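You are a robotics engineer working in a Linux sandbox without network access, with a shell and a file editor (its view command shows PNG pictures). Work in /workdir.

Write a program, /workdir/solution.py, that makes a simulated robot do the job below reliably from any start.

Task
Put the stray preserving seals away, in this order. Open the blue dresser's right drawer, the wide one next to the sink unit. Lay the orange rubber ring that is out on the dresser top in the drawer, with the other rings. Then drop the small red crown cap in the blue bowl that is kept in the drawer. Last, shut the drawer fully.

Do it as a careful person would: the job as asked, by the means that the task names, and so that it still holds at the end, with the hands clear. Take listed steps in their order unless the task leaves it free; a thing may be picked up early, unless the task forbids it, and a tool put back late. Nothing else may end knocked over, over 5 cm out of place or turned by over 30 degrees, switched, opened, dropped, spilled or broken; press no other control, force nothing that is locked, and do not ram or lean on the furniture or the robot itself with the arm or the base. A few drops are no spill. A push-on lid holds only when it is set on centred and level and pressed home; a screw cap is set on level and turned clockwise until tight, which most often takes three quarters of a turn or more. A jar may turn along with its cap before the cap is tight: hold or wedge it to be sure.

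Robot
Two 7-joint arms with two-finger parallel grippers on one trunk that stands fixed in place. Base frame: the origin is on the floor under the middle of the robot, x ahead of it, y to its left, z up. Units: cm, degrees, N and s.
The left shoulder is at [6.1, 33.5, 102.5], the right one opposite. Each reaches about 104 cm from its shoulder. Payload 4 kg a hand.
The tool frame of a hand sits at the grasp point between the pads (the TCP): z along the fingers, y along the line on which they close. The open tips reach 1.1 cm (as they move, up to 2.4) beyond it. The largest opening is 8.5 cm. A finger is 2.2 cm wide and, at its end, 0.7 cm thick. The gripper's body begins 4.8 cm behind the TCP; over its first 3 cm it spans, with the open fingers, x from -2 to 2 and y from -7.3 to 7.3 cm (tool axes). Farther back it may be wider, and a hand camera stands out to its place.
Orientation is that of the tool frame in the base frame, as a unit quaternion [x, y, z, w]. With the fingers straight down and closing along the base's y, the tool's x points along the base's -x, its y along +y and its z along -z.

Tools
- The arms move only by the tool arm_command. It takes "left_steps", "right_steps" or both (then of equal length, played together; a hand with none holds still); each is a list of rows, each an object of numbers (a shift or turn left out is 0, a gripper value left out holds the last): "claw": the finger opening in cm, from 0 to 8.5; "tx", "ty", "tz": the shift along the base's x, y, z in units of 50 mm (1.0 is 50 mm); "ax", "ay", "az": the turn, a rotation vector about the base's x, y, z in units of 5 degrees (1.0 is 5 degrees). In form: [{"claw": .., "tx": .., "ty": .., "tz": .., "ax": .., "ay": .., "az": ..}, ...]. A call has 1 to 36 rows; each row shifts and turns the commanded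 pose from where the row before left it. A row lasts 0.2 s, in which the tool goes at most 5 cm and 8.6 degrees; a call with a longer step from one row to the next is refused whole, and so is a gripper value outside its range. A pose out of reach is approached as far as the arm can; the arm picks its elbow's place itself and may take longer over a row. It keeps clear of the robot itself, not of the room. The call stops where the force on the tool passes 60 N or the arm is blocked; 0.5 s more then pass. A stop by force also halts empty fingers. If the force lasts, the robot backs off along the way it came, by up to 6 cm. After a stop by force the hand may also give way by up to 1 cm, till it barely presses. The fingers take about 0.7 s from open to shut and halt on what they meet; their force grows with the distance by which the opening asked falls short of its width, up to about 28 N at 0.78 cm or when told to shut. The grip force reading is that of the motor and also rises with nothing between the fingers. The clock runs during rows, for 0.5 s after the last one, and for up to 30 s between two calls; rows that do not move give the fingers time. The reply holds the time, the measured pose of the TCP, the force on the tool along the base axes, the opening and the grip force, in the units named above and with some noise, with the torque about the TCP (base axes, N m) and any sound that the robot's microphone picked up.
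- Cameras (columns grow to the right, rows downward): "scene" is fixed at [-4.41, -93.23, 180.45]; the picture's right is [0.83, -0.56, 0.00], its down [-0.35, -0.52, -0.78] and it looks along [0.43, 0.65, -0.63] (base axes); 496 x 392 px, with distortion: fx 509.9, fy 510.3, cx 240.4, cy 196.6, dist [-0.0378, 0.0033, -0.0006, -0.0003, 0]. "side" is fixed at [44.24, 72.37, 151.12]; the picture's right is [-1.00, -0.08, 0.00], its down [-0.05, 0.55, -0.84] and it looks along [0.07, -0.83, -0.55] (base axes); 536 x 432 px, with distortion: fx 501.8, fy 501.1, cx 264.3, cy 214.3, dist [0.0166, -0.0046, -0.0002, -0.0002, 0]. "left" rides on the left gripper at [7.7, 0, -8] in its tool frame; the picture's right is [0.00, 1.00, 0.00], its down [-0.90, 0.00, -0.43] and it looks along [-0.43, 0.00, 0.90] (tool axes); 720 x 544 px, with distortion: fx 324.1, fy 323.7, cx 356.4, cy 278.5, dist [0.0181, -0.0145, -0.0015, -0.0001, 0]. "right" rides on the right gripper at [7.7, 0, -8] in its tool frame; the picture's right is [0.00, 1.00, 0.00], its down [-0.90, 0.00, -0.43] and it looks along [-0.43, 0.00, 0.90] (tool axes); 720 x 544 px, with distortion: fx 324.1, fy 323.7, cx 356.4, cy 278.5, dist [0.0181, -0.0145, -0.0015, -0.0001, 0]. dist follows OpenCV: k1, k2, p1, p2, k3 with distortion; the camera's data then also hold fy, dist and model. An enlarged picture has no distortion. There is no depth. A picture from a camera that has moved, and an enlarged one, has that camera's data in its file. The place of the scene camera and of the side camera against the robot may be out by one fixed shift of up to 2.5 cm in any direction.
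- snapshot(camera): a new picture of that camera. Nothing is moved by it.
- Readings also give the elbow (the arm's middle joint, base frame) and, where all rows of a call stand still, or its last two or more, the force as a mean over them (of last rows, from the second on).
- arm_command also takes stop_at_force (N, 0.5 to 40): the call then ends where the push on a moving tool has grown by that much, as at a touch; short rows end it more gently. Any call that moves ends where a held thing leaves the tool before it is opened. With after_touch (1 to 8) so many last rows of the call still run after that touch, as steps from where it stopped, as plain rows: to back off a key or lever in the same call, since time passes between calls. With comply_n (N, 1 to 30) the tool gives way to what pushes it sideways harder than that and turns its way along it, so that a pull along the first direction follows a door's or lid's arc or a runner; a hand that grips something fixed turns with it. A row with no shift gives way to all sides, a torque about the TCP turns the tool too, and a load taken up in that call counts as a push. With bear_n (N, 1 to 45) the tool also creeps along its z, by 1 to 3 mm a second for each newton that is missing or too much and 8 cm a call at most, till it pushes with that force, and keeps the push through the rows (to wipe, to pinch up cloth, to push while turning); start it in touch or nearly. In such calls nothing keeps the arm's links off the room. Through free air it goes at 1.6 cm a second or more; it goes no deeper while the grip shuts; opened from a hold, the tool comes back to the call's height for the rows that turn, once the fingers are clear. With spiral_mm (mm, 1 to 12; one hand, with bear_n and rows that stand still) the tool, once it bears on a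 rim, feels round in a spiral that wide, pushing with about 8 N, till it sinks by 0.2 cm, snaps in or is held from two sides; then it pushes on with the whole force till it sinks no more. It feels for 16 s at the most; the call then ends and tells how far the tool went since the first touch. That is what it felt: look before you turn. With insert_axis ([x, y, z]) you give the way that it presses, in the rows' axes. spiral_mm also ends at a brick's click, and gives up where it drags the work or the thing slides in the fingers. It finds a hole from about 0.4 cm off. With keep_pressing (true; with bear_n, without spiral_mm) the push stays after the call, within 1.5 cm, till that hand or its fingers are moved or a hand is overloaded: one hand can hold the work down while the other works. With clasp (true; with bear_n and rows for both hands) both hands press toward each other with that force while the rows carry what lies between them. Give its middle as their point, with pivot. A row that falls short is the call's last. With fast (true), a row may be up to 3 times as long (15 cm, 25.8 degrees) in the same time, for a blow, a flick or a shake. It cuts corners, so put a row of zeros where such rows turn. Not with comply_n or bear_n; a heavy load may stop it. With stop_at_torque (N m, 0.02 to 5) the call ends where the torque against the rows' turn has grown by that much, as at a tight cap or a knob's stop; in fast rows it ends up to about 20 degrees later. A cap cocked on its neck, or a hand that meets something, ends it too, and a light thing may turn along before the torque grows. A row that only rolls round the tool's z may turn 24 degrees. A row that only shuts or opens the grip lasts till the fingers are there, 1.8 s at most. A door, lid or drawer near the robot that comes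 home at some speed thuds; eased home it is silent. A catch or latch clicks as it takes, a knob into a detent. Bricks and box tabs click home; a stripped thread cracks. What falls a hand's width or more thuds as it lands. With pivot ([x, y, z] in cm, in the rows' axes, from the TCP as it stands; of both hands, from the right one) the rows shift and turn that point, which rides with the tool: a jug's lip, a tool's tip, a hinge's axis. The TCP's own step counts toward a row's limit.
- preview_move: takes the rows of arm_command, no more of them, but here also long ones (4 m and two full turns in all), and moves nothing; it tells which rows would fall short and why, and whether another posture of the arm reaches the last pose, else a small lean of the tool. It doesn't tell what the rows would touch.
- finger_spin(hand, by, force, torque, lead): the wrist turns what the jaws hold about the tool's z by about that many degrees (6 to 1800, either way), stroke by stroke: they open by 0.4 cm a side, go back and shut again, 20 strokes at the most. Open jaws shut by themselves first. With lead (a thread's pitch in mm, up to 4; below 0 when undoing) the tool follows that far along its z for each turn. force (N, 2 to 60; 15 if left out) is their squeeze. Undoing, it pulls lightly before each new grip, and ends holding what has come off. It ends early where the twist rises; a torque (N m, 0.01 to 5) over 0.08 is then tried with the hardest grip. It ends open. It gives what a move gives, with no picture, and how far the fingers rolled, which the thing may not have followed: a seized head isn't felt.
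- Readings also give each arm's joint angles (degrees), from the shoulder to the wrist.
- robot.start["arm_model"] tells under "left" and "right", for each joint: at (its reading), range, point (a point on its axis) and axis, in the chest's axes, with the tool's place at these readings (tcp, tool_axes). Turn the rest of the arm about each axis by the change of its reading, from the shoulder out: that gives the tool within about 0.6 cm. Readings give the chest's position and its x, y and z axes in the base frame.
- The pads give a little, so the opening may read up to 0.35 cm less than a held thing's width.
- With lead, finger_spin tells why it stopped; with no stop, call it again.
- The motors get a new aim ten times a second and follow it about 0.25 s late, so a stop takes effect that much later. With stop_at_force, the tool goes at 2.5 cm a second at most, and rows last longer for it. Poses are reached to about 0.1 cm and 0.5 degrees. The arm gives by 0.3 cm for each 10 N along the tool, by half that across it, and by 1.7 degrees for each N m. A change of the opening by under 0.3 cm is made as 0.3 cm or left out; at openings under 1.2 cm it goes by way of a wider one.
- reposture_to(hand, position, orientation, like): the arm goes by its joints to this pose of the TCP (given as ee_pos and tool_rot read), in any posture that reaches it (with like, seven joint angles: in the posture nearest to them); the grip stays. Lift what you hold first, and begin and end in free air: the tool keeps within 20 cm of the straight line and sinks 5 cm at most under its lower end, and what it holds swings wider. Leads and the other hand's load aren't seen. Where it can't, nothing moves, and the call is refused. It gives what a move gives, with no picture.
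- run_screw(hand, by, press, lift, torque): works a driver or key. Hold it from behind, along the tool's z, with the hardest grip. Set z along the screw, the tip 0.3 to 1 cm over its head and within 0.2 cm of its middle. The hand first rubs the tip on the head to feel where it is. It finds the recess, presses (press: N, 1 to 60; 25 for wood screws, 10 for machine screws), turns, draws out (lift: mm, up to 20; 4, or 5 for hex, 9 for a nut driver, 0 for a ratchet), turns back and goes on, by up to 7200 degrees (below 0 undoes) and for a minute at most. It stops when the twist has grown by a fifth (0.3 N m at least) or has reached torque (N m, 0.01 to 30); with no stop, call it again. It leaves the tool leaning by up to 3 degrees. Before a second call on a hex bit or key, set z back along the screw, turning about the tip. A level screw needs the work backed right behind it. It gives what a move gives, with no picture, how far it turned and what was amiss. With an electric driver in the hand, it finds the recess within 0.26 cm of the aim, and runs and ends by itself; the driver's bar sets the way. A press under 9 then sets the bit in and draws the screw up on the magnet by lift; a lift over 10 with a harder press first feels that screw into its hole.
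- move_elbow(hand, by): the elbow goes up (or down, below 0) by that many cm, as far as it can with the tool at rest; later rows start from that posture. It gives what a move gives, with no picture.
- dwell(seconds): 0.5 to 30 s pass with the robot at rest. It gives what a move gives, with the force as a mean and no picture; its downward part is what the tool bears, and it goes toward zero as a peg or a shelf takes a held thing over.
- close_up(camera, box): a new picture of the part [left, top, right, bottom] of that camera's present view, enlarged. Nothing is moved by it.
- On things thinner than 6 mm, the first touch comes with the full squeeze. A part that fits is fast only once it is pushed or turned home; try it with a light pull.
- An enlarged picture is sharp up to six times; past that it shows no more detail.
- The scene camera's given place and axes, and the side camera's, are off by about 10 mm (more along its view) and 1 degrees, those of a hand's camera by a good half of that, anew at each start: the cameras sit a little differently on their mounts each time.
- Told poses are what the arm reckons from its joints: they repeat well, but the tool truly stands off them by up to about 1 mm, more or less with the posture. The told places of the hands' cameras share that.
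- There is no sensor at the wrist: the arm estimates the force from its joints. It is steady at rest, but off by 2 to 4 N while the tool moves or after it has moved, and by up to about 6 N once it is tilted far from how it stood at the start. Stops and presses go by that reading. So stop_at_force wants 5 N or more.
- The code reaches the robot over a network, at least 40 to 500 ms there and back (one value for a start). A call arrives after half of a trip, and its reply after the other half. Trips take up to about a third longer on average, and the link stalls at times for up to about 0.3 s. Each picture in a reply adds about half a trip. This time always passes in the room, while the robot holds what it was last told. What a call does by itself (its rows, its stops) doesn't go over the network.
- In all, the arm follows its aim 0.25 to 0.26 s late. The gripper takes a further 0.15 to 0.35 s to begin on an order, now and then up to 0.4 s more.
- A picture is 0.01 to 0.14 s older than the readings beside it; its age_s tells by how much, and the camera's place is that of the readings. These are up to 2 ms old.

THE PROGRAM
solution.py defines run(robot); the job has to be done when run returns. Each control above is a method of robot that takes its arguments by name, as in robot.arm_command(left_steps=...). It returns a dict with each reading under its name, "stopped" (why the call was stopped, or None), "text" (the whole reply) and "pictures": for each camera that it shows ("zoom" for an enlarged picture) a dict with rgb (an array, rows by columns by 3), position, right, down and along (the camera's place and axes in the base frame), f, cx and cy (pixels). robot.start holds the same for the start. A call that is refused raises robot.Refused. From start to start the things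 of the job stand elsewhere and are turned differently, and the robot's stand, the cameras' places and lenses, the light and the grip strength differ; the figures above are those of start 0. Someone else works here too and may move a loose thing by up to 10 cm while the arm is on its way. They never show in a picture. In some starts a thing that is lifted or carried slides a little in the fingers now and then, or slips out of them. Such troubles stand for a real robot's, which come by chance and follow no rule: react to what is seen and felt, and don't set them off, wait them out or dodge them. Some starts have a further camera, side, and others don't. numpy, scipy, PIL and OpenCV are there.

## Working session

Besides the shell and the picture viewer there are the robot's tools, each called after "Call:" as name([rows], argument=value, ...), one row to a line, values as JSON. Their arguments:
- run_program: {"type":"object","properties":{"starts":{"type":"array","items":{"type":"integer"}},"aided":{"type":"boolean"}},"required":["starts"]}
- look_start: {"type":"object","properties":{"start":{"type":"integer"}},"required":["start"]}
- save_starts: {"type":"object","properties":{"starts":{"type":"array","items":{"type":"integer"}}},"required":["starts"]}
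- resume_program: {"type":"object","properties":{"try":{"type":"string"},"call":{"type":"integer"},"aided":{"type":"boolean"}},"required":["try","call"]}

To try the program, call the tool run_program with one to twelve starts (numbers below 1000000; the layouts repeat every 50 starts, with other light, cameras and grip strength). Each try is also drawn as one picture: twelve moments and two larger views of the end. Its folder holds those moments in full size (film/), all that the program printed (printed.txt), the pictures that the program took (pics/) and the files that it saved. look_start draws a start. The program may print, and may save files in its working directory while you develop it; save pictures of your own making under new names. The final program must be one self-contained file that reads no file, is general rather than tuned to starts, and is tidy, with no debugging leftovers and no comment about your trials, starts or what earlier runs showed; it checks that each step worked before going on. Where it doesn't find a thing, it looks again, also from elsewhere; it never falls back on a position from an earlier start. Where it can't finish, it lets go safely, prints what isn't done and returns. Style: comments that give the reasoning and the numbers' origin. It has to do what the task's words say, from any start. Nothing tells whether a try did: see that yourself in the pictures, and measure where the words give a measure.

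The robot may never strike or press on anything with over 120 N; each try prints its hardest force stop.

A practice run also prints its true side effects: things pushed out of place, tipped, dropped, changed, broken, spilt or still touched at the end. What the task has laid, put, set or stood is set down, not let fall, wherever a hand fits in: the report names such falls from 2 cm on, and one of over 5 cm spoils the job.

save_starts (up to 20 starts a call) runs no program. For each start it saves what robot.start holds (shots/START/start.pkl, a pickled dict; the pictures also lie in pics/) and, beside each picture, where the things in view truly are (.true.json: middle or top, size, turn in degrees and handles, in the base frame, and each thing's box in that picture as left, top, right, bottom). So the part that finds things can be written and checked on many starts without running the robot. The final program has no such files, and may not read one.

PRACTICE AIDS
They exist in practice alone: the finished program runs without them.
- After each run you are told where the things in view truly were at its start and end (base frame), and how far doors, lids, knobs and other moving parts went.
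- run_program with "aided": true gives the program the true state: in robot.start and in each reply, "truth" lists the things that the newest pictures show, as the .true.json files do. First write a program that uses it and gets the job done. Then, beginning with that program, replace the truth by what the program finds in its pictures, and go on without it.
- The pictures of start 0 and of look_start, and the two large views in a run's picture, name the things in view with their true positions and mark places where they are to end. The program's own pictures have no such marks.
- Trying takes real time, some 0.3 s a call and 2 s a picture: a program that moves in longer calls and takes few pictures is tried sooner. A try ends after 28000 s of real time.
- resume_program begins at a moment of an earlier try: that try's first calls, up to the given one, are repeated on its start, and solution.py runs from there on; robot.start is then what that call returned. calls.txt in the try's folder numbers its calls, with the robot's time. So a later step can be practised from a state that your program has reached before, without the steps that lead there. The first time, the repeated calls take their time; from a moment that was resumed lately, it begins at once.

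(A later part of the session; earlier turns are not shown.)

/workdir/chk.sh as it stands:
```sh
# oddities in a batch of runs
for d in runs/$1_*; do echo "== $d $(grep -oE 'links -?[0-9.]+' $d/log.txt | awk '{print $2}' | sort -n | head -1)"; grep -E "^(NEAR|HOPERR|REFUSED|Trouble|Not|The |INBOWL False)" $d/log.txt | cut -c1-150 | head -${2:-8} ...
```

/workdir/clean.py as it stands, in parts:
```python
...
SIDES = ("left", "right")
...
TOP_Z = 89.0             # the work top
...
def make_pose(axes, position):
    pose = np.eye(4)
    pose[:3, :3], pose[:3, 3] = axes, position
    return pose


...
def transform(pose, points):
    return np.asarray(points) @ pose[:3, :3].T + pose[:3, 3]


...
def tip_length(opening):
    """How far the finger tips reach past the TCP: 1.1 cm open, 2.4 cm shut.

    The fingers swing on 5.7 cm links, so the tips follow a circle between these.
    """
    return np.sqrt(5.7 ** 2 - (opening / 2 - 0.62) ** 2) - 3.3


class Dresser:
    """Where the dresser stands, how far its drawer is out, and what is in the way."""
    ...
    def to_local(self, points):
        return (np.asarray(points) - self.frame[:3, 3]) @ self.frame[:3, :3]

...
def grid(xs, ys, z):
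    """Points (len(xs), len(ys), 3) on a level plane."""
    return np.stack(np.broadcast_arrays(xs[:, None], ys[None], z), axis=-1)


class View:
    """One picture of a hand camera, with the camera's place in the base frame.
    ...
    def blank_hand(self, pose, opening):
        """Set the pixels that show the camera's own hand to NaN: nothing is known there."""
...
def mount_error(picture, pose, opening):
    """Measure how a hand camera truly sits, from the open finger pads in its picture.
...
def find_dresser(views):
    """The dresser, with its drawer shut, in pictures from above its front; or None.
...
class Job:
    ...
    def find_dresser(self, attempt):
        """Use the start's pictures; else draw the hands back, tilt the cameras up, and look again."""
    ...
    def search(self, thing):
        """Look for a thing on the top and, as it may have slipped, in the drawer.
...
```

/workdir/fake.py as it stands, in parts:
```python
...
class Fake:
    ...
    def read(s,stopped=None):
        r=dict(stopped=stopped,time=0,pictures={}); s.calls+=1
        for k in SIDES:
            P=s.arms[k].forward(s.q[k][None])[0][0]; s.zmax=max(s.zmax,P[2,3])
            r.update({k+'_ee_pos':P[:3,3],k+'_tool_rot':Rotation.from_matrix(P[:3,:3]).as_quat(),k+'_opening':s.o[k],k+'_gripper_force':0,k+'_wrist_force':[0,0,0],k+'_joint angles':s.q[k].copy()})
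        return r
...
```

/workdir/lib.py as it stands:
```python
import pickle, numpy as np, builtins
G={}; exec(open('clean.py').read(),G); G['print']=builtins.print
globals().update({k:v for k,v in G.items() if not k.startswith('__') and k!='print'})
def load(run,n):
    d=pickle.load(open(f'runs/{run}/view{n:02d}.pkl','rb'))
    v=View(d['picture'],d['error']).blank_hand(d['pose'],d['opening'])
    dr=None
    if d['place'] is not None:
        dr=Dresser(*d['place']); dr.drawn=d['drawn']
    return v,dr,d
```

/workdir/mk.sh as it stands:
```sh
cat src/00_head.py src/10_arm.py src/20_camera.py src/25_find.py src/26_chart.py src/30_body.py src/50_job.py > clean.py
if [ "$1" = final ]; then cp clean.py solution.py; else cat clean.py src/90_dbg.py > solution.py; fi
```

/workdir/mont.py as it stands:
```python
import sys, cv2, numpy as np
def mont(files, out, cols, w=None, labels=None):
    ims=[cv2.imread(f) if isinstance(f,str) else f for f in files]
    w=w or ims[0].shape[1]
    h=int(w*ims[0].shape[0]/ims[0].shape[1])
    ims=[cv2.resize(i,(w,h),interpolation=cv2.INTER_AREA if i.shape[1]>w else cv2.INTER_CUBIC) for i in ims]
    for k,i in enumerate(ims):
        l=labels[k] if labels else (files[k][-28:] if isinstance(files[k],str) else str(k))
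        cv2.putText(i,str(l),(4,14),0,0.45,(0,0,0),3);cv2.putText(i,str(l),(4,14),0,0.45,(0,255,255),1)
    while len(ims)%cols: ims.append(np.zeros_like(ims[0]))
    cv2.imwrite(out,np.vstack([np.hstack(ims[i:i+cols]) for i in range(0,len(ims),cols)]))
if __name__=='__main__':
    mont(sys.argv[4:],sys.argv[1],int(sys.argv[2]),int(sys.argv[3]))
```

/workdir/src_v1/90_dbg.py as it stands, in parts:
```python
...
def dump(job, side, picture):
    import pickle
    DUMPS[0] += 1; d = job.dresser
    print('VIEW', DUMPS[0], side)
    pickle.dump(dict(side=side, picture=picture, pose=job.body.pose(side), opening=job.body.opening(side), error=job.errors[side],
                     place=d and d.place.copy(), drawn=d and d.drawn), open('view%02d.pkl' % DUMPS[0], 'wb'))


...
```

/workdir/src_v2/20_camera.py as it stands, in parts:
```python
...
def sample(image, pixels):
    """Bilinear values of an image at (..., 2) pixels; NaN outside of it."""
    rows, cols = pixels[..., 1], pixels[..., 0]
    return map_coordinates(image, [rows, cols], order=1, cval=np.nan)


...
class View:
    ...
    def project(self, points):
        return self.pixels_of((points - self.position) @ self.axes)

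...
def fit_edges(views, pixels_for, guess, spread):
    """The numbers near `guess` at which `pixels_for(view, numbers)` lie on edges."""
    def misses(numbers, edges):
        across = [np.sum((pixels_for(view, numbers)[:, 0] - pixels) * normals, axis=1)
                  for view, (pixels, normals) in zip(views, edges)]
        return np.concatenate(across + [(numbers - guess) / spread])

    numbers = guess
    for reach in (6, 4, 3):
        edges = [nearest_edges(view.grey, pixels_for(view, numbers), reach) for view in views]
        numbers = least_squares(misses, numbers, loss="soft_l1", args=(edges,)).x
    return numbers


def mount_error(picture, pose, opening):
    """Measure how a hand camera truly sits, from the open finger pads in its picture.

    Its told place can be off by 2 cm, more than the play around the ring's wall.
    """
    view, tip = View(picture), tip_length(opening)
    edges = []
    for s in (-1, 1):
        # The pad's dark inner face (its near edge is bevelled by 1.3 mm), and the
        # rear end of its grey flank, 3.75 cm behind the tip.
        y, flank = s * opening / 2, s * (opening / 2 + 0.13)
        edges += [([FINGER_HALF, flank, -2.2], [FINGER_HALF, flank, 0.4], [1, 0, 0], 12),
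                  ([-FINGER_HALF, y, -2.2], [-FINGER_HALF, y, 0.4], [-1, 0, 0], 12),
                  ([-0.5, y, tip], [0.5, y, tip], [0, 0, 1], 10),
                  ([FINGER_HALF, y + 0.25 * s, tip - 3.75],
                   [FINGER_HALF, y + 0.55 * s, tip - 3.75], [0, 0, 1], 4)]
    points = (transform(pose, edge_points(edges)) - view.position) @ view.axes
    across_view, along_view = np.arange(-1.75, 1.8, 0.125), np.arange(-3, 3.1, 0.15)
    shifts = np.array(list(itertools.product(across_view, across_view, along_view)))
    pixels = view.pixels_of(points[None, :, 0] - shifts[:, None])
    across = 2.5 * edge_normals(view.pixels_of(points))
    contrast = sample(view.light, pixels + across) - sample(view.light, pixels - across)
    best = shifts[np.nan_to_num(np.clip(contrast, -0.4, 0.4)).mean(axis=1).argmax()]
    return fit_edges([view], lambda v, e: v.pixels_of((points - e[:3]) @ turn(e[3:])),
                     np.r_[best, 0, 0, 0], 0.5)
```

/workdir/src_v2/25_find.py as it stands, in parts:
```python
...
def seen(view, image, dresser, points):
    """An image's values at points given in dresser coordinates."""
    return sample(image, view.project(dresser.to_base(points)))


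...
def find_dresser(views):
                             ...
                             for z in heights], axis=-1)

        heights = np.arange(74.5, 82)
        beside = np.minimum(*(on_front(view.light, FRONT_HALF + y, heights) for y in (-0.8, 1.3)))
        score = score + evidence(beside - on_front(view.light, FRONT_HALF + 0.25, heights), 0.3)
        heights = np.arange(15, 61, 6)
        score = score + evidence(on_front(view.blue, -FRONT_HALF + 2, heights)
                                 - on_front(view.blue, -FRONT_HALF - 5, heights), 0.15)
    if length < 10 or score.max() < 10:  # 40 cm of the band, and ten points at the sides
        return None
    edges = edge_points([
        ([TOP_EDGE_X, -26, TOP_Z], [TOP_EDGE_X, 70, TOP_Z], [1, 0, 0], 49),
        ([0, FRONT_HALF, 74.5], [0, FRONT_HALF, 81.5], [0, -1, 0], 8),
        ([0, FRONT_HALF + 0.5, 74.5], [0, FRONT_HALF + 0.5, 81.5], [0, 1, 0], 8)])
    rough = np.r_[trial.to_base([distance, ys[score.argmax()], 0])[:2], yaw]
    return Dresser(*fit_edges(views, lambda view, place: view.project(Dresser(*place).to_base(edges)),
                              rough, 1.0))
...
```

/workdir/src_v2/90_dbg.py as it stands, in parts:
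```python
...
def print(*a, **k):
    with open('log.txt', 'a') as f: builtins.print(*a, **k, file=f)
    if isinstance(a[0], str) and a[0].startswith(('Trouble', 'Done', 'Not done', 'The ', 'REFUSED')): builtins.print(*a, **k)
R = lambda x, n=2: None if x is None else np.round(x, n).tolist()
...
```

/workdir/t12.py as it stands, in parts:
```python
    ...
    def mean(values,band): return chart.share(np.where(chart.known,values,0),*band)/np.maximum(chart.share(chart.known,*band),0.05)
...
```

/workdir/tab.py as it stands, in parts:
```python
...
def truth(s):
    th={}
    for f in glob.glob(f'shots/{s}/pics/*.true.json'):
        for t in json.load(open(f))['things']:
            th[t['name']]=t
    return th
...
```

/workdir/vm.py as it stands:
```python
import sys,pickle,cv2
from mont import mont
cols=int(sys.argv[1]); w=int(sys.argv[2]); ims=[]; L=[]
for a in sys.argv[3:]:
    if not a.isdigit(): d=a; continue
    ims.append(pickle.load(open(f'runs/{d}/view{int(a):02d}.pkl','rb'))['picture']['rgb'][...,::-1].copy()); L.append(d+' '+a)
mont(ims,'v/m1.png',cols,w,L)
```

View /workdir/v/m1.png

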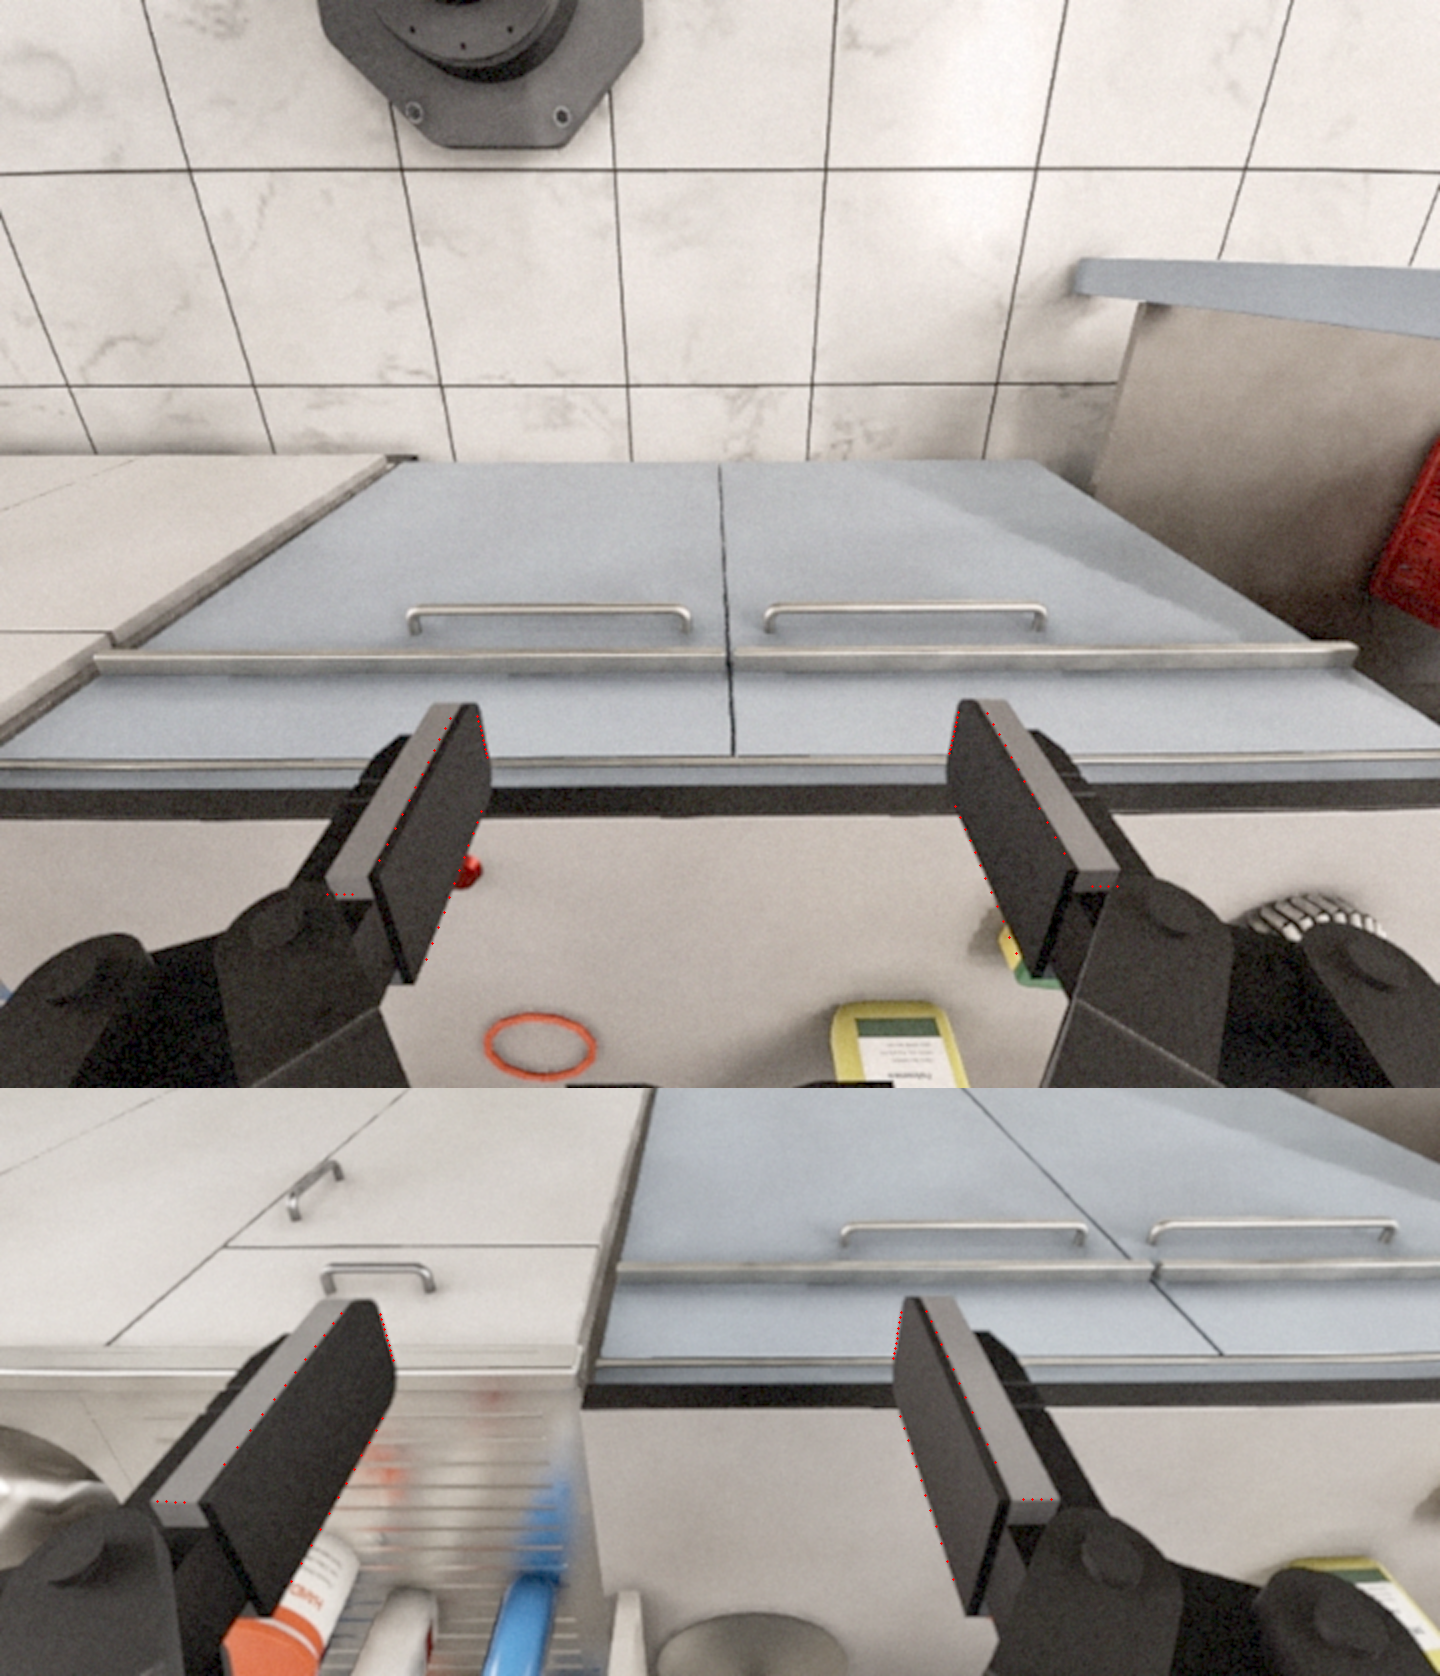

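```bash
cd /workdir; python vm.py 2 700 016_start137 13 14 016_start136 1 2; grep -E "DRESSER|RAIL" runs/016_start13[67]/log.txt; sh chk.sh 016 4 | cut -c1-130
```

```text
runs/016_start136/log.txt:DRESSER [74.77, 0.65, 0.09] {'left': [0.01, 0.51, -0.31, 0.34, 0.19, 0.11], 'right': [-0.15, 0.16, 1.57, 0.18, -0.26, -0.58]}
runs/016_start136/log.txt:RAIL [74.45, 0.65, 0.09]
runs/016_start137/log.txt:DRESSER [59.68, 15.78, 0.04] {'left': [-0.16, 0.27, 0.66, -0.26, 0.19, 0.2], 'right': [0.28, 0.1, 0.01, 0.17, 0.22, -0.42]}
runs/016_start137/log.txt:RAIL [59.51, 15.78, 0.04]
== runs/016_start130 4.8
Trouble: the cap slipped out of the fingers.
== runs/016_start131 4.3
  t242 l tip [-0.69, -8.96, 79.7] ['thud']
== runs/016_start132 3.2
Trouble: the cap no longer lies where it was seen.
Trouble: the cap slipped out of the fingers.
== runs/016_start133 6.6
== runs/016_start134 3.2
HOPERR 13.97 [18.0, -2.0, 41.0, 87.0, 12.0, 89.0, 123.0] [4.0, -2.0, 27.0, 87.0, 11.0, 89.0, 123.0]
== runs/016_start135 4.8
== runs/016_start136 7.7
Trouble: the dresser was not seen.
== runs/016_start137 4.0
Trouble: the cap no longer lies where it was seen.
Trouble: the cap no longer lies where it was seen.
Trouble: the cap no longer lies where it was seen.
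Trouble: the cap no longer lies where it was seen.
== runs/016_start138 5.6
Trouble: the right hand fell 1.7 cm short (stopped in row 2 (right hand): the force on the tool passed its limit at 70 N (the read
Trouble: the right hand fell 1.7 cm short (stopped in row 2 (right hand): the force on the tool passed its limit at 69 N (the read
Trouble: the right hand fell 1.6 cm short (stopped in row 2 (right hand): the force on the tool passed its limit at 67 N (the read
Trouble in getting clear: the right hand fell 3.0 cm short (stopped in row 3 (right hand): the arm was blocked (hand on something 
  t58 r tip [-3.11, 7.02, 71.7] ['thud']
  t71 r tip [-3.12, 7.06, 71.67] ['thud']
== runs/016_start139 2.1
HOPERR 8.02 [8.0, -2.0, 11.0, 103.0, 31.0, 88.0, -129.0] [0.0, -2.0, 4.0, 103.0, 30.0, 88.0, -128.0]
Trouble: the cap slipped out of the fingers.
== runs/016_start140 3.7
Trouble: the cap slipped out of the fingers.
== runs/016_start143 4.4
```

View /workdir/v/m1.png

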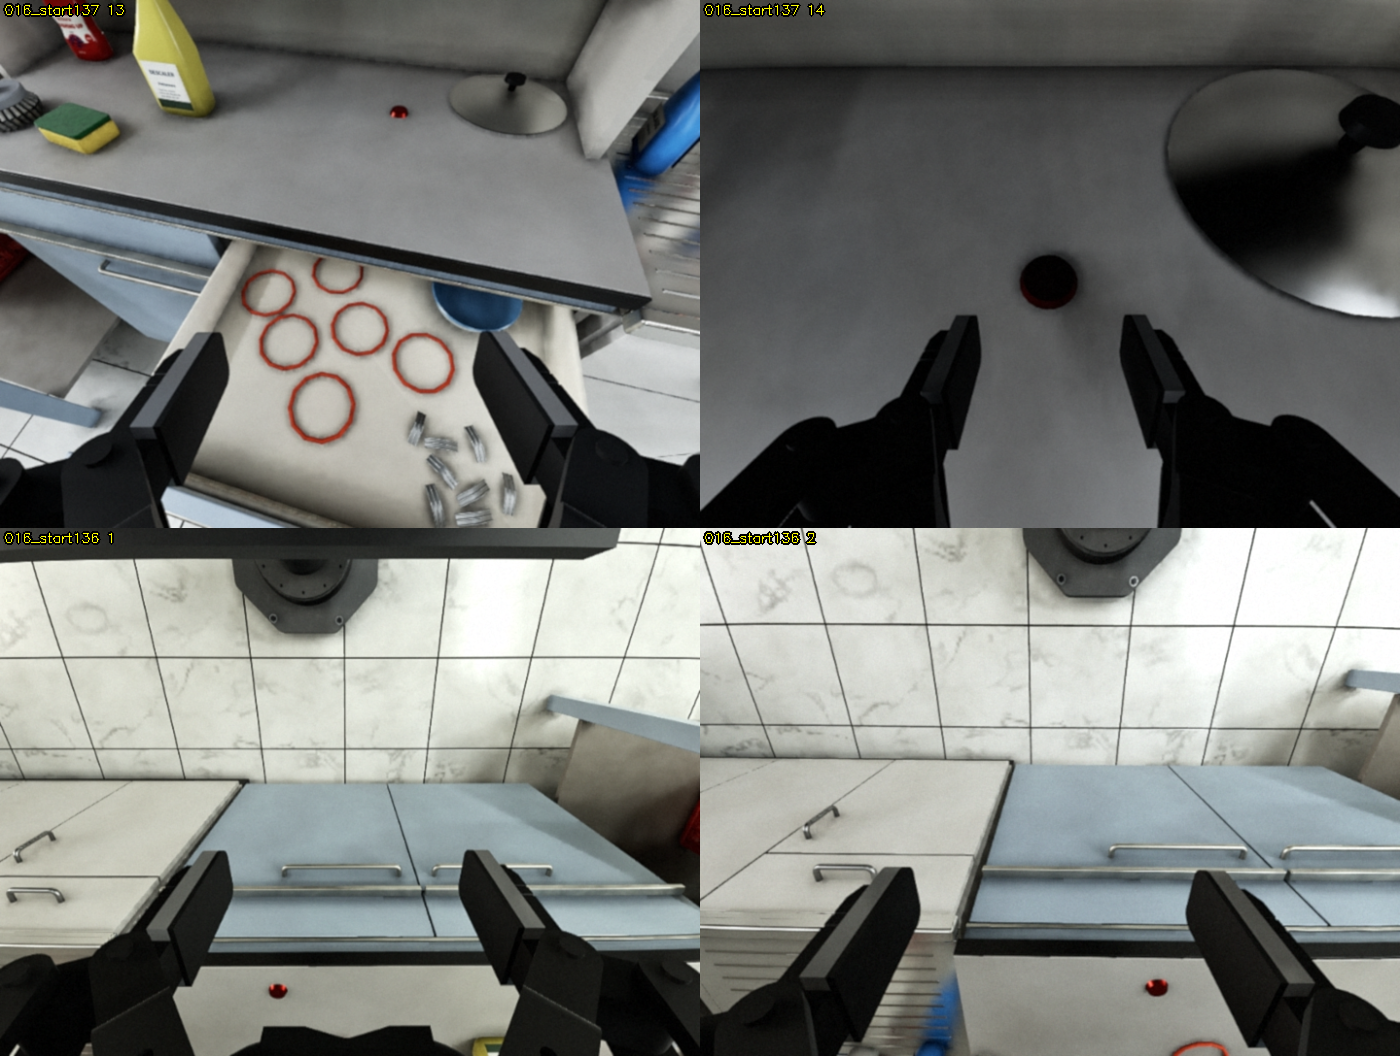

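Call:
save_starts(starts=[136,138,2000,2001,2002,2003,2004,2005,2006,2007,2008,2009,2010,2011,2012,2013,2014,2015,2016,2017])

```text
shots/136: start.pkl, pics/000_scene.true.json, pics/000_right.true.json, pics/000_left.true.json, pics/000_side.true.json
shots/138: start.pkl, pics/000_scene.true.json, pics/000_right.true.json, pics/000_left.true.json, pics/000_side.true.json
shots/2000: start.pkl, pics/000_scene.true.json, pics/000_right.true.json, pics/000_left.true.json, pics/000_side.true.json
shots/2001: start.pkl, pics/000_scene.true.json, pics/000_right.true.json, pics/000_left.true.json, pics/000_side.true.json
shots/2002: start.pkl, pics/000_scene.true.json, pics/000_right.true.json, pics/000_left.true.json, pics/000_side.true.json
shots/2003: start.pkl, pics/000_scene.true.json, pics/000_right.true.json, pics/000_left.true.json, pics/000_side.true.json
shots/2004: start.pkl, pics/000_scene.true.json, pics/000_right.true.json, pics/000_left.true.json, pics/000_side.true.json
shots/2005: start.pkl, pics/000_scene.true.json, pics/000_right.true.json, pics/000_left.true.json, pics/000_side.true.json
shots/2006: start.pkl, pics/000_scene.true.json, pics/000_right.true.json, pics/000_left.true.json, pics/000_side.true.json
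shots/2007: start.pkl, pics/000_scene.true.json, pics/000_right.true.json, pics/000_left.true.json, pics/000_side.true.json
shots/2008: start.pkl, pics/000_scene.true.json, pics/000_right.true.json, pics/000_left.true.json, pics/000_side.true.json
shots/2009: start.pkl, pics/000_scene.true.json, pics/000_right.true.json, pics/000_left.true.json, pics/000_side.true.json
shots/2010: start.pkl, pics/000_scene.true.json, pics/000_right.true.json, pics/000_left.true.json, pics/000_side.true.json
shots/2011: start.pkl, pics/000_scene.true.json, pics/000_right.true.json, pics/000_left.true.json, pics/000_side.true.json
shots/2012: start.pkl, pics/000_scene.true.json, pics/000_right.true.json, pics/000_left.true.json, pics/000_side.true.json
shots/2013: start.pkl, pics/000_scene.true.json, pics/000_right.true.json, pics/000_left.true.json, pics/000_side.true.json
shots/2014: start.pkl, pics/000_scene.true.json, pics/000_right.true.json, pics/000_left.true.json, pics/000_side.true.json
shots/2015: start.pkl, pics/000_scene.true.json, pics/000_right.true.json, pics/000_left.true.json, pics/000_side.true.json
shots/2016: start.pkl, pics/000_scene.true.json, pics/000_right.true.json, pics/000_left.true.json, pics/000_side.true.json
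shots/2017: start.pkl, pics/000_scene.true.json, pics/000_right.true.json, pics/000_left.true.json, pics/000_side.true.json
```

```bash
cd /workdir; cat tab.py; ls shots | wc -l; ls runs/016_start137 | grep -v view; ls shots/0 shots/0/pics; nproc; free -g | head -2
```

```text
import pickle, json, glob, sys, os, numpy as np
def truth(s):
    th={}
    for f in glob.glob(f'shots/{s}/pics/*.true.json'):
        for t in json.load(open(f))['things']:
            th[t['name']]=t
    return th
if __name__=='__main__':
  for s in sorted(int(x) for x in os.listdir('shots')):
    d=pickle.load(open(f'shots/{s}/start.pkl','rb'))
    th=truth(s)
    dr=th['dresser right drawer']; h=np.array(dr['handles'][0]); a=-np.array(dr['axis']); a/=np.linalg.norm(a); l=np.array([-a[1],a[0],0])
    f=lambda p:np.round([(np.array(p)-h)@a,(np.array(p)-h)@l],1).tolist()
    print(s,len(d['pictures']),'h',h[:2],'yaw',round(np.degrees(np.arctan2(a[1],a[0]))),'rob',f([0,0,0]),'L',f(d['left_ee_pos']),d['left_ee_pos'][2],'R',f(d['right_ee_pos']),d['right_ee_pos'][2],'ring',f(th['rubber jar ring']['centre']),'cap',f(th['red crown cap']['centre']),th['red crown cap']['tilt'],[ (n[:8],f(t['centre'])) for n,t in th.items() if n not in('dresser right drawer','rubber jar ring','red crown cap') and 'trig' not in n], np.round(d['left_tool_rot'],1), np.round(d['right_tool_rot'],1))
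73
calls.txt
film
film.png
log.txt
pics
printed.txt
solution.py
shots/0:
pics
start.pkl

shots/0/pics:
000_left.json
000_left.png
000_left.true.json
000_right.json
000_right.png
000_right.true.json
000_scene.json
000_scene.png
000_scene.true.json
000_side.json
000_side.png
000_side.true.json
2
               total        used        free      shared  buff/cache   available
Mem:               3           0           3           0           0           3
```

Call:
save_starts(starts=[2018,2019,2020,2021,2022,2023,2024,2025,2026,2027,2028,2029,2030,2031,2032,2033,2034,2035,2036,2037])

```text
shots/2018: start.pkl, pics/000_scene.true.json, pics/000_right.true.json, pics/000_left.true.json, pics/000_side.true.json
shots/2019: start.pkl, pics/000_scene.true.json, pics/000_right.true.json, pics/000_left.true.json, pics/000_side.true.json
shots/2020: start.pkl, pics/000_scene.true.json, pics/000_right.true.json, pics/000_left.true.json, pics/000_side.true.json
shots/2021: start.pkl, pics/000_scene.true.json, pics/000_right.true.json, pics/000_left.true.json, pics/000_side.true.json
shots/2022: start.pkl, pics/000_scene.true.json, pics/000_right.true.json, pics/000_left.true.json, pics/000_side.true.json
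shots/2023: start.pkl, pics/000_scene.true.json, pics/000_right.true.json, pics/000_left.true.json, pics/000_side.true.json
shots/2024: start.pkl, pics/000_scene.true.json, pics/000_right.true.json, pics/000_left.true.json, pics/000_side.true.json
shots/2025: start.pkl, pics/000_scene.true.json, pics/000_right.true.json, pics/000_left.true.json, pics/000_side.true.json
shots/2026: start.pkl, pics/000_scene.true.json, pics/000_right.true.json, pics/000_left.true.json, pics/000_side.true.json
shots/2027: start.pkl, pics/000_scene.true.json, pics/000_right.true.json, pics/000_left.true.json, pics/000_side.true.json
shots/2028: start.pkl, pics/000_scene.true.json, pics/000_right.true.json, pics/000_left.true.json, pics/000_side.true.json
shots/2029: start.pkl, pics/000_scene.true.json, pics/000_right.true.json, pics/000_left.true.json, pics/000_side.true.json
shots/2030: start.pkl, pics/000_scene.true.json, pics/000_right.true.json, pics/000_left.true.json, pics/000_side.true.json
shots/2031: start.pkl, pics/000_scene.true.json, pics/000_right.true.json, pics/000_left.true.json, pics/000_side.true.json
shots/2032: start.pkl, pics/000_scene.true.json, pics/000_right.true.json, pics/000_left.true.json, pics/000_side.true.json
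shots/2033: start.pkl, pics/000_scene.true.json, pics/000_right.true.json, pics/000_left.true.json, pics/000_side.true.json
shots/2034: start.pkl, pics/000_scene.true.json, pics/000_right.true.json, pics/000_left.true.json, pics/000_side.true.json
shots/2035: start.pkl, pics/000_scene.true.json, pics/000_right.true.json, pics/000_left.true.json, pics/000_side.true.json
shots/2036: start.pkl, pics/000_scene.true.json, pics/000_right.true.json, pics/000_left.true.json, pics/000_side.true.json
shots/2037: start.pkl, pics/000_scene.true.json, pics/000_right.true.json, pics/000_left.true.json, pics/000_side.true.json
```

Call:
save_starts(starts=[2038,2039,2040,2041,2042,2043,2044,2045,2046,2047,2048,2049,2050,2051,2052,2053,2054,2055,2056,2057])

```text
shots/2038: start.pkl, pics/000_scene.true.json, pics/000_right.true.json, pics/000_left.true.json, pics/000_side.true.json
shots/2039: start.pkl, pics/000_scene.true.json, pics/000_right.true.json, pics/000_left.true.json, pics/000_side.true.json
shots/2040: start.pkl, pics/000_scene.true.json, pics/000_right.true.json, pics/000_left.true.json, pics/000_side.true.json
shots/2041: start.pkl, pics/000_scene.true.json, pics/000_right.true.json, pics/000_left.true.json, pics/000_side.true.json
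shots/2042: start.pkl, pics/000_scene.true.json, pics/000_right.true.json, pics/000_left.true.json, pics/000_side.true.json
shots/2043: start.pkl, pics/000_scene.true.json, pics/000_right.true.json, pics/000_left.true.json, pics/000_side.true.json
shots/2044: start.pkl, pics/000_scene.true.json, pics/000_right.true.json, pics/000_left.true.json, pics/000_side.true.json
shots/2045: start.pkl, pics/000_scene.true.json, pics/000_right.true.json, pics/000_left.true.json, pics/000_side.true.json
shots/2046: start.pkl, pics/000_scene.true.json, pics/000_right.true.json, pics/000_left.true.json, pics/000_side.true.json
shots/2047: start.pkl, pics/000_scene.true.json, pics/000_right.true.json, pics/000_left.true.json, pics/000_side.true.json
shots/2048: start.pkl, pics/000_scene.true.json, pics/000_right.true.json, pics/000_left.true.json, pics/000_side.true.json
shots/2049: start.pkl, pics/000_scene.true.json, pics/000_right.true.json, pics/000_left.true.json, pics/000_side.true.json
shots/2050: start.pkl, pics/000_scene.true.json, pics/000_right.true.json, pics/000_left.true.json, pics/000_side.true.json
shots/2051: start.pkl, pics/000_scene.true.json, pics/000_right.true.json, pics/000_left.true.json, pics/000_side.true.json
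shots/2052: start.pkl, pics/000_scene.true.json, pics/000_right.true.json, pics/000_left.true.json, pics/000_side.true.json
shots/2053: start.pkl, pics/000_scene.true.json, pics/000_right.true.json, pics/000_left.true.json, pics/000_side.true.json
shots/2054: start.pkl, pics/000_scene.true.json, pics/000_right.true.json, pics/000_left.true.json, pics/000_side.true.json
shots/2055: start.pkl, pics/000_scene.true.json, pics/000_right.true.json, pics/000_left.true.json, pics/000_side.true.json
shots/2056: start.pkl, pics/000_scene.true.json, pics/000_right.true.json, pics/000_left.true.json, pics/000_side.true.json
shots/2057: start.pkl, pics/000_scene.true.json, pics/000_right.true.json, pics/000_left.true.json, pics/000_side.true.json
```

Call:
save_starts(starts=[2058,2059,2060,2061,2062,2063,2064,2065,2066,2067,2068,2069,2070,2071,2072,2073,2074,2075,2076,2077])

```text
shots/2058: start.pkl, pics/000_scene.true.json, pics/000_right.true.json, pics/000_left.true.json, pics/000_side.true.json
shots/2059: start.pkl, pics/000_scene.true.json, pics/000_right.true.json, pics/000_left.true.json, pics/000_side.true.json
shots/2060: start.pkl, pics/000_scene.true.json, pics/000_right.true.json, pics/000_left.true.json, pics/000_side.true.json
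shots/2061: start.pkl, pics/000_scene.true.json, pics/000_right.true.json, pics/000_left.true.json, pics/000_side.true.json
shots/2062: start.pkl, pics/000_scene.true.json, pics/000_right.true.json, pics/000_left.true.json, pics/000_side.true.json
shots/2063: start.pkl, pics/000_scene.true.json, pics/000_right.true.json, pics/000_left.true.json, pics/000_side.true.json
shots/2064: start.pkl, pics/000_scene.true.json, pics/000_right.true.json, pics/000_left.true.json, pics/000_side.true.json
shots/2065: start.pkl, pics/000_scene.true.json, pics/000_right.true.json, pics/000_left.true.json, pics/000_side.true.json
shots/2066: start.pkl, pics/000_scene.true.json, pics/000_right.true.json, pics/000_left.true.json, pics/000_side.true.json
shots/2067: start.pkl, pics/000_scene.true.json, pics/000_right.true.json, pics/000_left.true.json, pics/000_side.true.json
shots/2068: start.pkl, pics/000_scene.true.json, pics/000_right.true.json, pics/000_left.true.json, pics/000_side.true.json
shots/2069: start.pkl, pics/000_scene.true.json, pics/000_right.true.json, pics/000_left.true.json, pics/000_side.true.json
shots/2070: start.pkl, pics/000_scene.true.json, pics/000_right.true.json, pics/000_left.true.json, pics/000_side.true.json
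shots/2071: start.pkl, pics/000_scene.true.json, pics/000_right.true.json, pics/000_left.true.json, pics/000_side.true.json
shots/2072: start.pkl, pics/000_scene.true.json, pics/000_right.true.json, pics/000_left.true.json, pics/000_side.true.json
shots/2073: start.pkl, pics/000_scene.true.json, pics/000_right.true.json, pics/000_left.true.json, pics/000_side.true.json
shots/2074: start.pkl, pics/000_scene.true.json, pics/000_right.true.json, pics/000_left.true.json, pics/000_side.true.json
shots/2075: start.pkl, pics/000_scene.true.json, pics/000_right.true.json, pics/000_left.true.json, pics/000_side.true.json
shots/2076: start.pkl, pics/000_scene.true.json, pics/000_right.true.json, pics/000_left.true.json, pics/000_side.true.json
shots/2077: start.pkl, pics/000_scene.true.json, pics/000_right.true.json, pics/000_left.true.json, pics/000_side.true.json
```

```bash
cd /workdir; df -h . | tail -1; du -sh shots runs; cat > t14.py <<'E'
"""mount + dresser finder on all start pictures (saved starts and runs) against the truth of the layout"""
from lib import *
from tab import truth
import os,glob,sys,re
from multiprocessing import Pool
def cases():
    out={}
    for s in os.listdir('shots'): out[int(s)]=('shots',s)
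    for d in glob.glob('runs/*/view02.pkl'):
        n=int(re.search(r'start(\d+)',d).group(1)); out.setdefault(n,('runs',os.path.dirname(d)))
    return dict(sorted(out.items()))
def pics(c):
    if c[0]=='shots':
        st=pickle.load(open(f'shots/{c[1]}/start.pkl','rb'))
        return [(st['pictures'][k],make_pose(Rotation.from_quat(st[k+'_tool_rot']).as_matrix(),st[k+'_ee_pos']),st[k+'_opening']) for k in SIDES]
    D=[pickle.load(open(f'{c[1]}/view{n:02d}.pkl','rb')) for n in (1,2)]
    return [(d['picture'],d['pose'],d['opening']) for d in D]
def place(n):
    dr=truth(n if os.path.exists(f'shots/{n}') else n%50)['dresser right drawer']; ax=-np.array(dr['axis']); c=np.array(dr['centre'])-15*ax
    return np.array([c[0],c[1],np.degrees(np.arctan2(ax[1],ax[0]))])
def one(a):
    n,c=a; P=pics(c); E=[mount_error(*p) for p in P]
    d=find_dresser([View(p[0],e).blank_hand(p[1],p[2]) for p,e in zip(P,E)])
    t=place(n)
    return n,np.array(E),None if d is None else np.r_[Dresser(*t).to_local(np.r_[d.place[:2],0])[:2],d.place[2]-t[2]]
if __name__=='__main__':
    C=cases()
    if len(sys.argv)>1: C={int(n):C[int(n)] for n in sys.argv[1:]}
    with Pool(2) as p: R=p.map(one,C.items())
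    if len(sys.argv)==1: pickle.dump(R,open('es3.pkl','wb'))
    for n,E,e in R:
        if e is None or np.abs(e).max()>0.7 or np.abs(E[:,3:]).max()>1.3 or len(R)<8: print(n,None if e is None else e.round(2),E.round(2).tolist())
    E=np.concatenate([r[1] for r in R]); e=np.array([r[2] for r in R if r[2] is not None])
    print(len(R),'mount mean',E.mean(0).round(2),'sd',E.std(0).round(2),'max',np.abs(E).max(0).round(2)); print('dresser median',np.median(e,0).round(2),'sd',e.std(0).round(2))
E
export OMP_NUM_THREADS=1 OPENBLAS_NUM_THREADS=1; time python t14.py
```

```text
/dev/vda        252G  4.0G   78G   5% /
681M	shots
1.7G	runs
51 None [[0.35, -0.19, 0.89, -0.03, 0.23, 0.11], [-0.54, 0.65, -0.12, -0.08, -0.06, -0.1]]
136 None [[0.01, 0.51, -0.31, 0.34, 0.19, 0.11], [-0.15, 0.16, 1.57, 0.18, -0.26, -0.58]]
138 [3.19 3.57 0.12] [[-0.19, -0.84, -0.17, -3.36, 0.33, 0.28], [1.17, -0.17, 0.59, -0.31, 0.04, 0.08]]
2043 None [[-0.07, -0.15, -1.14, -0.26, 0.15, -0.22], [0.33, -0.14, -0.66, -0.04, 0.25, 0.62]]
2051 None [[-0.33, 0.48, -0.82, -0.01, -0.04, -0.49], [-0.73, 0.17, -0.01, 0.09, 0.47, -0.08]]
2057 [0.31 0.02 0.23] [[0.09, 0.13, -0.82, 0.04, 0.06, -0.54], [-0.17, -0.94, 0.19, -2.88, -0.1, -0.63]]
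2062 [ 0.04  0.12 -0.74] [[0.45, 0.15, -1.18, 0.05, -0.09, 0.64], [-0.02, 0.23, -0.05, -0.07, 0.05, -0.1]]
167 mount mean [ 0.04  0.09 -0.01 -0.1   0.1  -0.03] sd [0.36 0.32 0.68 0.36 0.28 0.34] max [1.17 0.99 2.13 3.36 0.95 1.07]
dresser median [ 0.19 -0.   -0.01] sd [0.26 0.3  0.16]
real	3m3.878s
user	5m28.018s
sys	0m29.088s
```

```bash
cd /workdir; cat > t15.py <<'E'
from t14 import *
import inspect
src=open('src/25_find.py').read()
src=src.replace("    if length < 10 or","    print('length',round(length,1),'yaw',yaw,'dist',round(distance,1),'score',score.max().round(1),'y',ys[score.argmax()].round(1))\n    if length < 10 or")
exec(src,G)
C=cases(); R={r[0]:r for r in pickle.load(open('es3.pkl','rb'))}
ims=[]
for n in map(int,sys.argv[1:]):
    P=pics(C[n]); V=[View(p[0],e).blank_hand(p[1],p[2]) for p,e in zip(P,R[n][1])]
    print(n,place(n).round(1),end=' '); G['find_dresser'](V)
    d=Dresser(*place(n))
    for v in V:
        ys=np.arange(-24,70,4.0)
        f=lambda im,x,z: seen(v,im,d,grid(np.array([x]),ys,z))[0]
        print('   top',np.nanmedian(f(v.light,0,TOP_Z)).round(2),'band',np.nanmedian(f(v.light,-1,88.4)).round(2),np.nanmedian(f(v.light,-1,87)).round(2),'front',np.nanmedian(f(v.blue,0,25)).round(2),'floor',np.nanmedian(f(v.blue,-12,0)).round(2))
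    ims+=[np.asarray(p[0]['rgb'])[...,::-1].copy() for p in P]
from mont import mont
mont(ims,'v/m1.png',4,380,[n for n in sys.argv[1:] for _ in (0,1)])
E
python t15.py 51 136 2043 2051 2062 2057 2>&1 | grep -v Warn
```

```text
  print('   top',np.nanmedian(f(v.light,0,TOP_Z)).round(2),'band',np.nanmedian(f(v.light,-1,88.4)).round(2),np.nanmedian(f(v.light,-1,87)).round(2),'front',np.nanmedian(f(v.blue,0,25)).round(2),'floor',np.nanmedian(f(v.blue,-12,0)).round(2))
51 [52.  46.2 45. ] length 8.7 yaw 46.0 dist 69.6 score 13.7 y -6.2
   top 4.96 band 4.03 4.47 front 0.08 floor 0.01
   top 5.09 band 3.03 2.92 front 0.19 floor 0.01
136 [74.5  0.9 -0. ] length 9.0 yaw 1.0 dist 74.8 score 25.3 y -0.6
   top 5.35 band 3.36 3.73 front 0.15 floor 0.01
   top 5.11 band 3.18 3.32 front 0.14 floor 0.01
2043 [66.2 10.9 45. ] length 6.2 yaw 43.0 dist 55.6 score 15.4 y -36.8
   top 4.96 band 4.43 4.63 front -0.03 floor 0.0
   top 4.91 band 2.89 2.95 front 0.16 floor -0.01
2051 [52.  46.2 45. ] length 1.6 yaw -22.0 dist 40.4 score 8.1 y 2.2
   top 4.81 band 4.23 4.29 front 0.01 floor 0.0
   top nan band 2.75 2.76 front 0.22 floor 0.01
2062 [69.5 -9.1 -0. ] length 24.3 yaw -1.0 dist 69.6 score 24.0 y -7.6
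   top 5.05 band 3.33 3.76 front 0.19 floor 0.0
   top 5.17 band 3.67 3.35 front 0.2 floor 0.01
2057 [64.5 -4.2 -0. ] length 19.0 yaw 0.0 dist 64.8 score 19.9 y -4.0
   top 4.94 band 3.34 3.35 front 0.12 floor -0.0
   top 3.15 band 4.41 4.33 front -0.01 floor 0.0
```

View /workdir/v/m1.png

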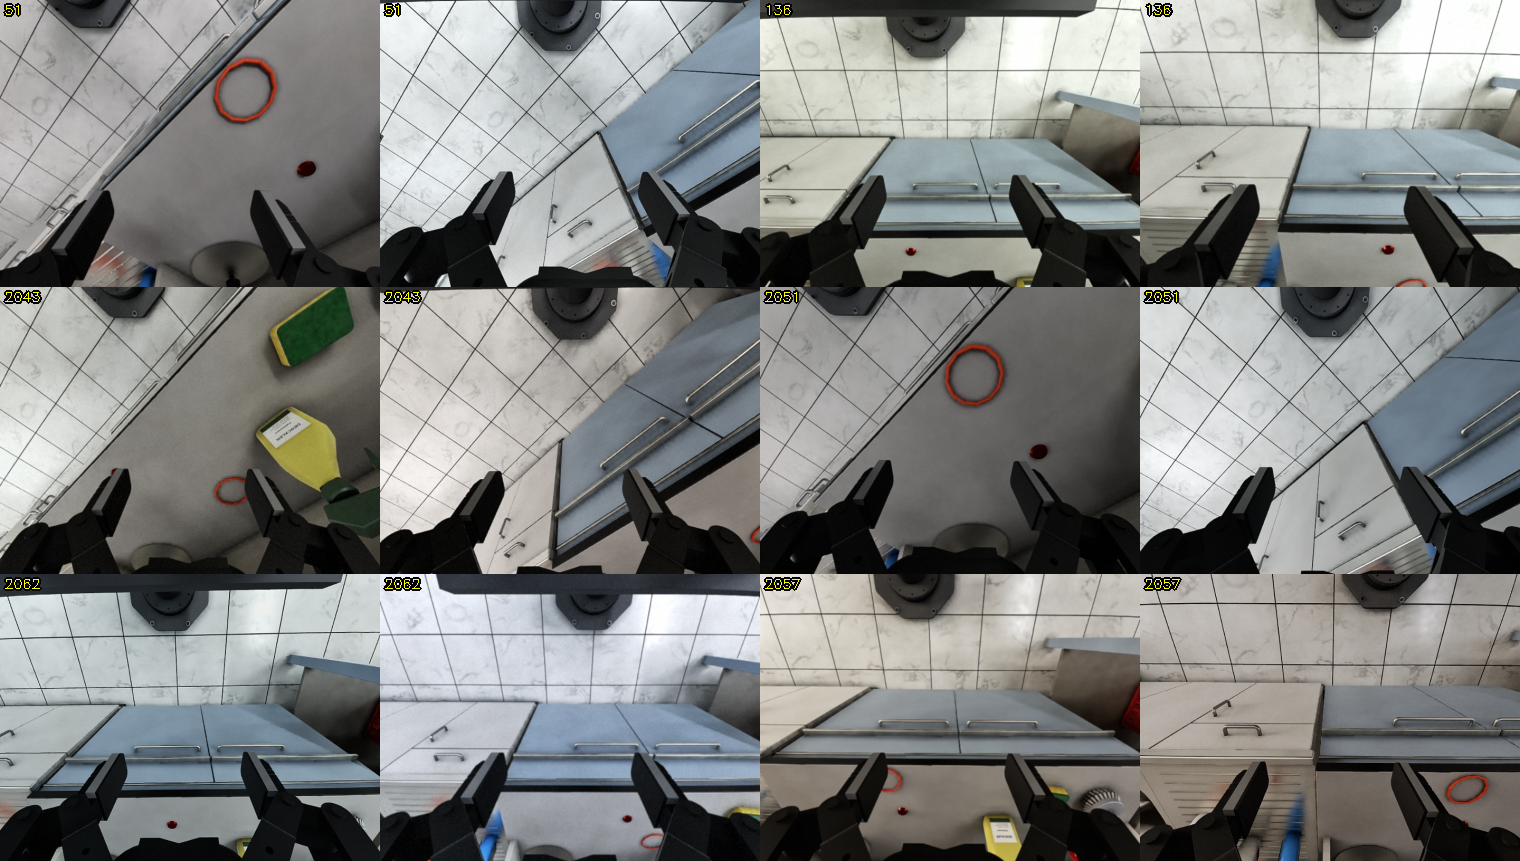

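```bash
cd /workdir; cat > t16.py <<'E'
from t14 import *
C=cases(); R={r[0]:r for r in pickle.load(open('es3.pkl','rb'))}
src=open('src/20_camera.py').read()
src=src.replace("    return fit_edges([view], lambda v, e","    print('coarse',best)\n    return fit_edges([view], lambda v, e").replace("args=(edges,)).x\n","args=(edges,)).x; print(numbers.round(2))\n")
exec(src,G)
for n,k in ((138,0),(2057,1)):
    G['mount_error'](*pics(C[n])[k])
# mean picture of the pad's rear face, and of the flank, over good fits
acc=[]
for n in list(C)[:120]:
    for p,e in zip(pics(C[n]),R[n][1]):
        if abs(e[3])>1.2: continue
        v=View(p[0],e); tip=tip_length(p[2]); row=[]
        for s in (-1,1):
            xs=np.arange(1.6,-1.6,-0.02); ys=s*(p[2]/2+np.arange(-0.6,2.0,0.02))
            P=np.stack(np.broadcast_arrays(xs[:,None],ys[None],tip-3.75),-1)
            row.append(sample(v.light,v.project(transform(p[1],P))))
        acc.append(row)
acc=np.array(acc); m=np.nanmedian(acc,0)
col=np.nanmean(acc[:,:,:,45:58],axis=(1,3)); d=col[:,:-6]-col[:,6:]
xs=np.arange(1.6,-1.6,-0.02)[3:-3]
for i in range(10,70,2): print(round(xs[i],2),np.percentile(d[:,i],[2,50,98]).round(2),end=' | ')
im=np.hstack([m[0],m[1]]); im=(255*(im-im.min())/(np.ptp(im))).astype(np.uint8)
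cv2.imwrite('v/m1.png',cv2.resize(im,None,fx=3,fy=3))
E
python t16.py
```

```text
coarse [-0.125 -0.375 -0.3  ]
[-0.18 -0.75 -0.22 -2.86  0.18  0.18]
[-0.18 -0.84 -0.17 -3.33  0.26  0.34]
[-0.19 -0.84 -0.17 -3.36  0.33  0.28]
coarse [-1.25000000e-01 -6.25000000e-01 -1.77635684e-15]
[-0.18 -0.88  0.15 -2.55 -0.02 -0.68]
[-0.17 -0.94  0.19 -2.85 -0.1  -0.64]
[-0.17 -0.94  0.19 -2.88 -0.1  -0.63]
1.34 [-0.61 -0.52 -0.41] | 1.3 [-0.59 -0.46 -0.32] | 1.26 [-0.5  -0.33 -0.19] | 1.22 [-0.33 -0.17 -0.05] | 1.18 [-0.03  0.07  0.19] | 1.14 [0.27 0.38 0.66] | 1.1 [0.38 0.57 1.02] | 1.06 [0.33 0.5  0.89] | 1.02 [0.16 0.24 0.47] | 0.98 [0.01 0.07 0.21] | 0.94 [-0.01  0.04  0.24] | 0.9 [0.01 0.05 0.27] | 0.86 [0.01 0.05 0.26] | 0.82 [0.03 0.08 0.24] | 0.78 [0.15 0.28 0.4 ] | 0.74 [0.24 0.7  0.85] | 0.7 [0.25 1.02 1.19] | 0.66 [0.19 0.89 1.09] | 0.62 [0.09 0.44 0.63] | 0.58 [0.01 0.09 0.23] | 0.54 [-0.06  0.01  0.13] | 0.5 [-0.1  -0.02  0.13] | 0.46 [-0.15 -0.06  0.1 ] | 0.42 [-0.2  -0.1   0.09] | 0.38 [-0.23 -0.12  0.06] | 0.34 [-0.23 -0.14  0.01] | 0.3 [-0.24 -0.16 -0.03] | 0.26 [-0.24 -0.16 -0.05] | 0.22 [-0.24 -0.15 -0.05] | 0.18 [-0.24 -0.14 -0.04] | /workdir/t16.py:20: RuntimeWarning: Mean of empty slice
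  col=np.nanmean(acc[:,:,:,45:58],axis=(1,3)); d=col[:,:-6]-col[:,6:]
```

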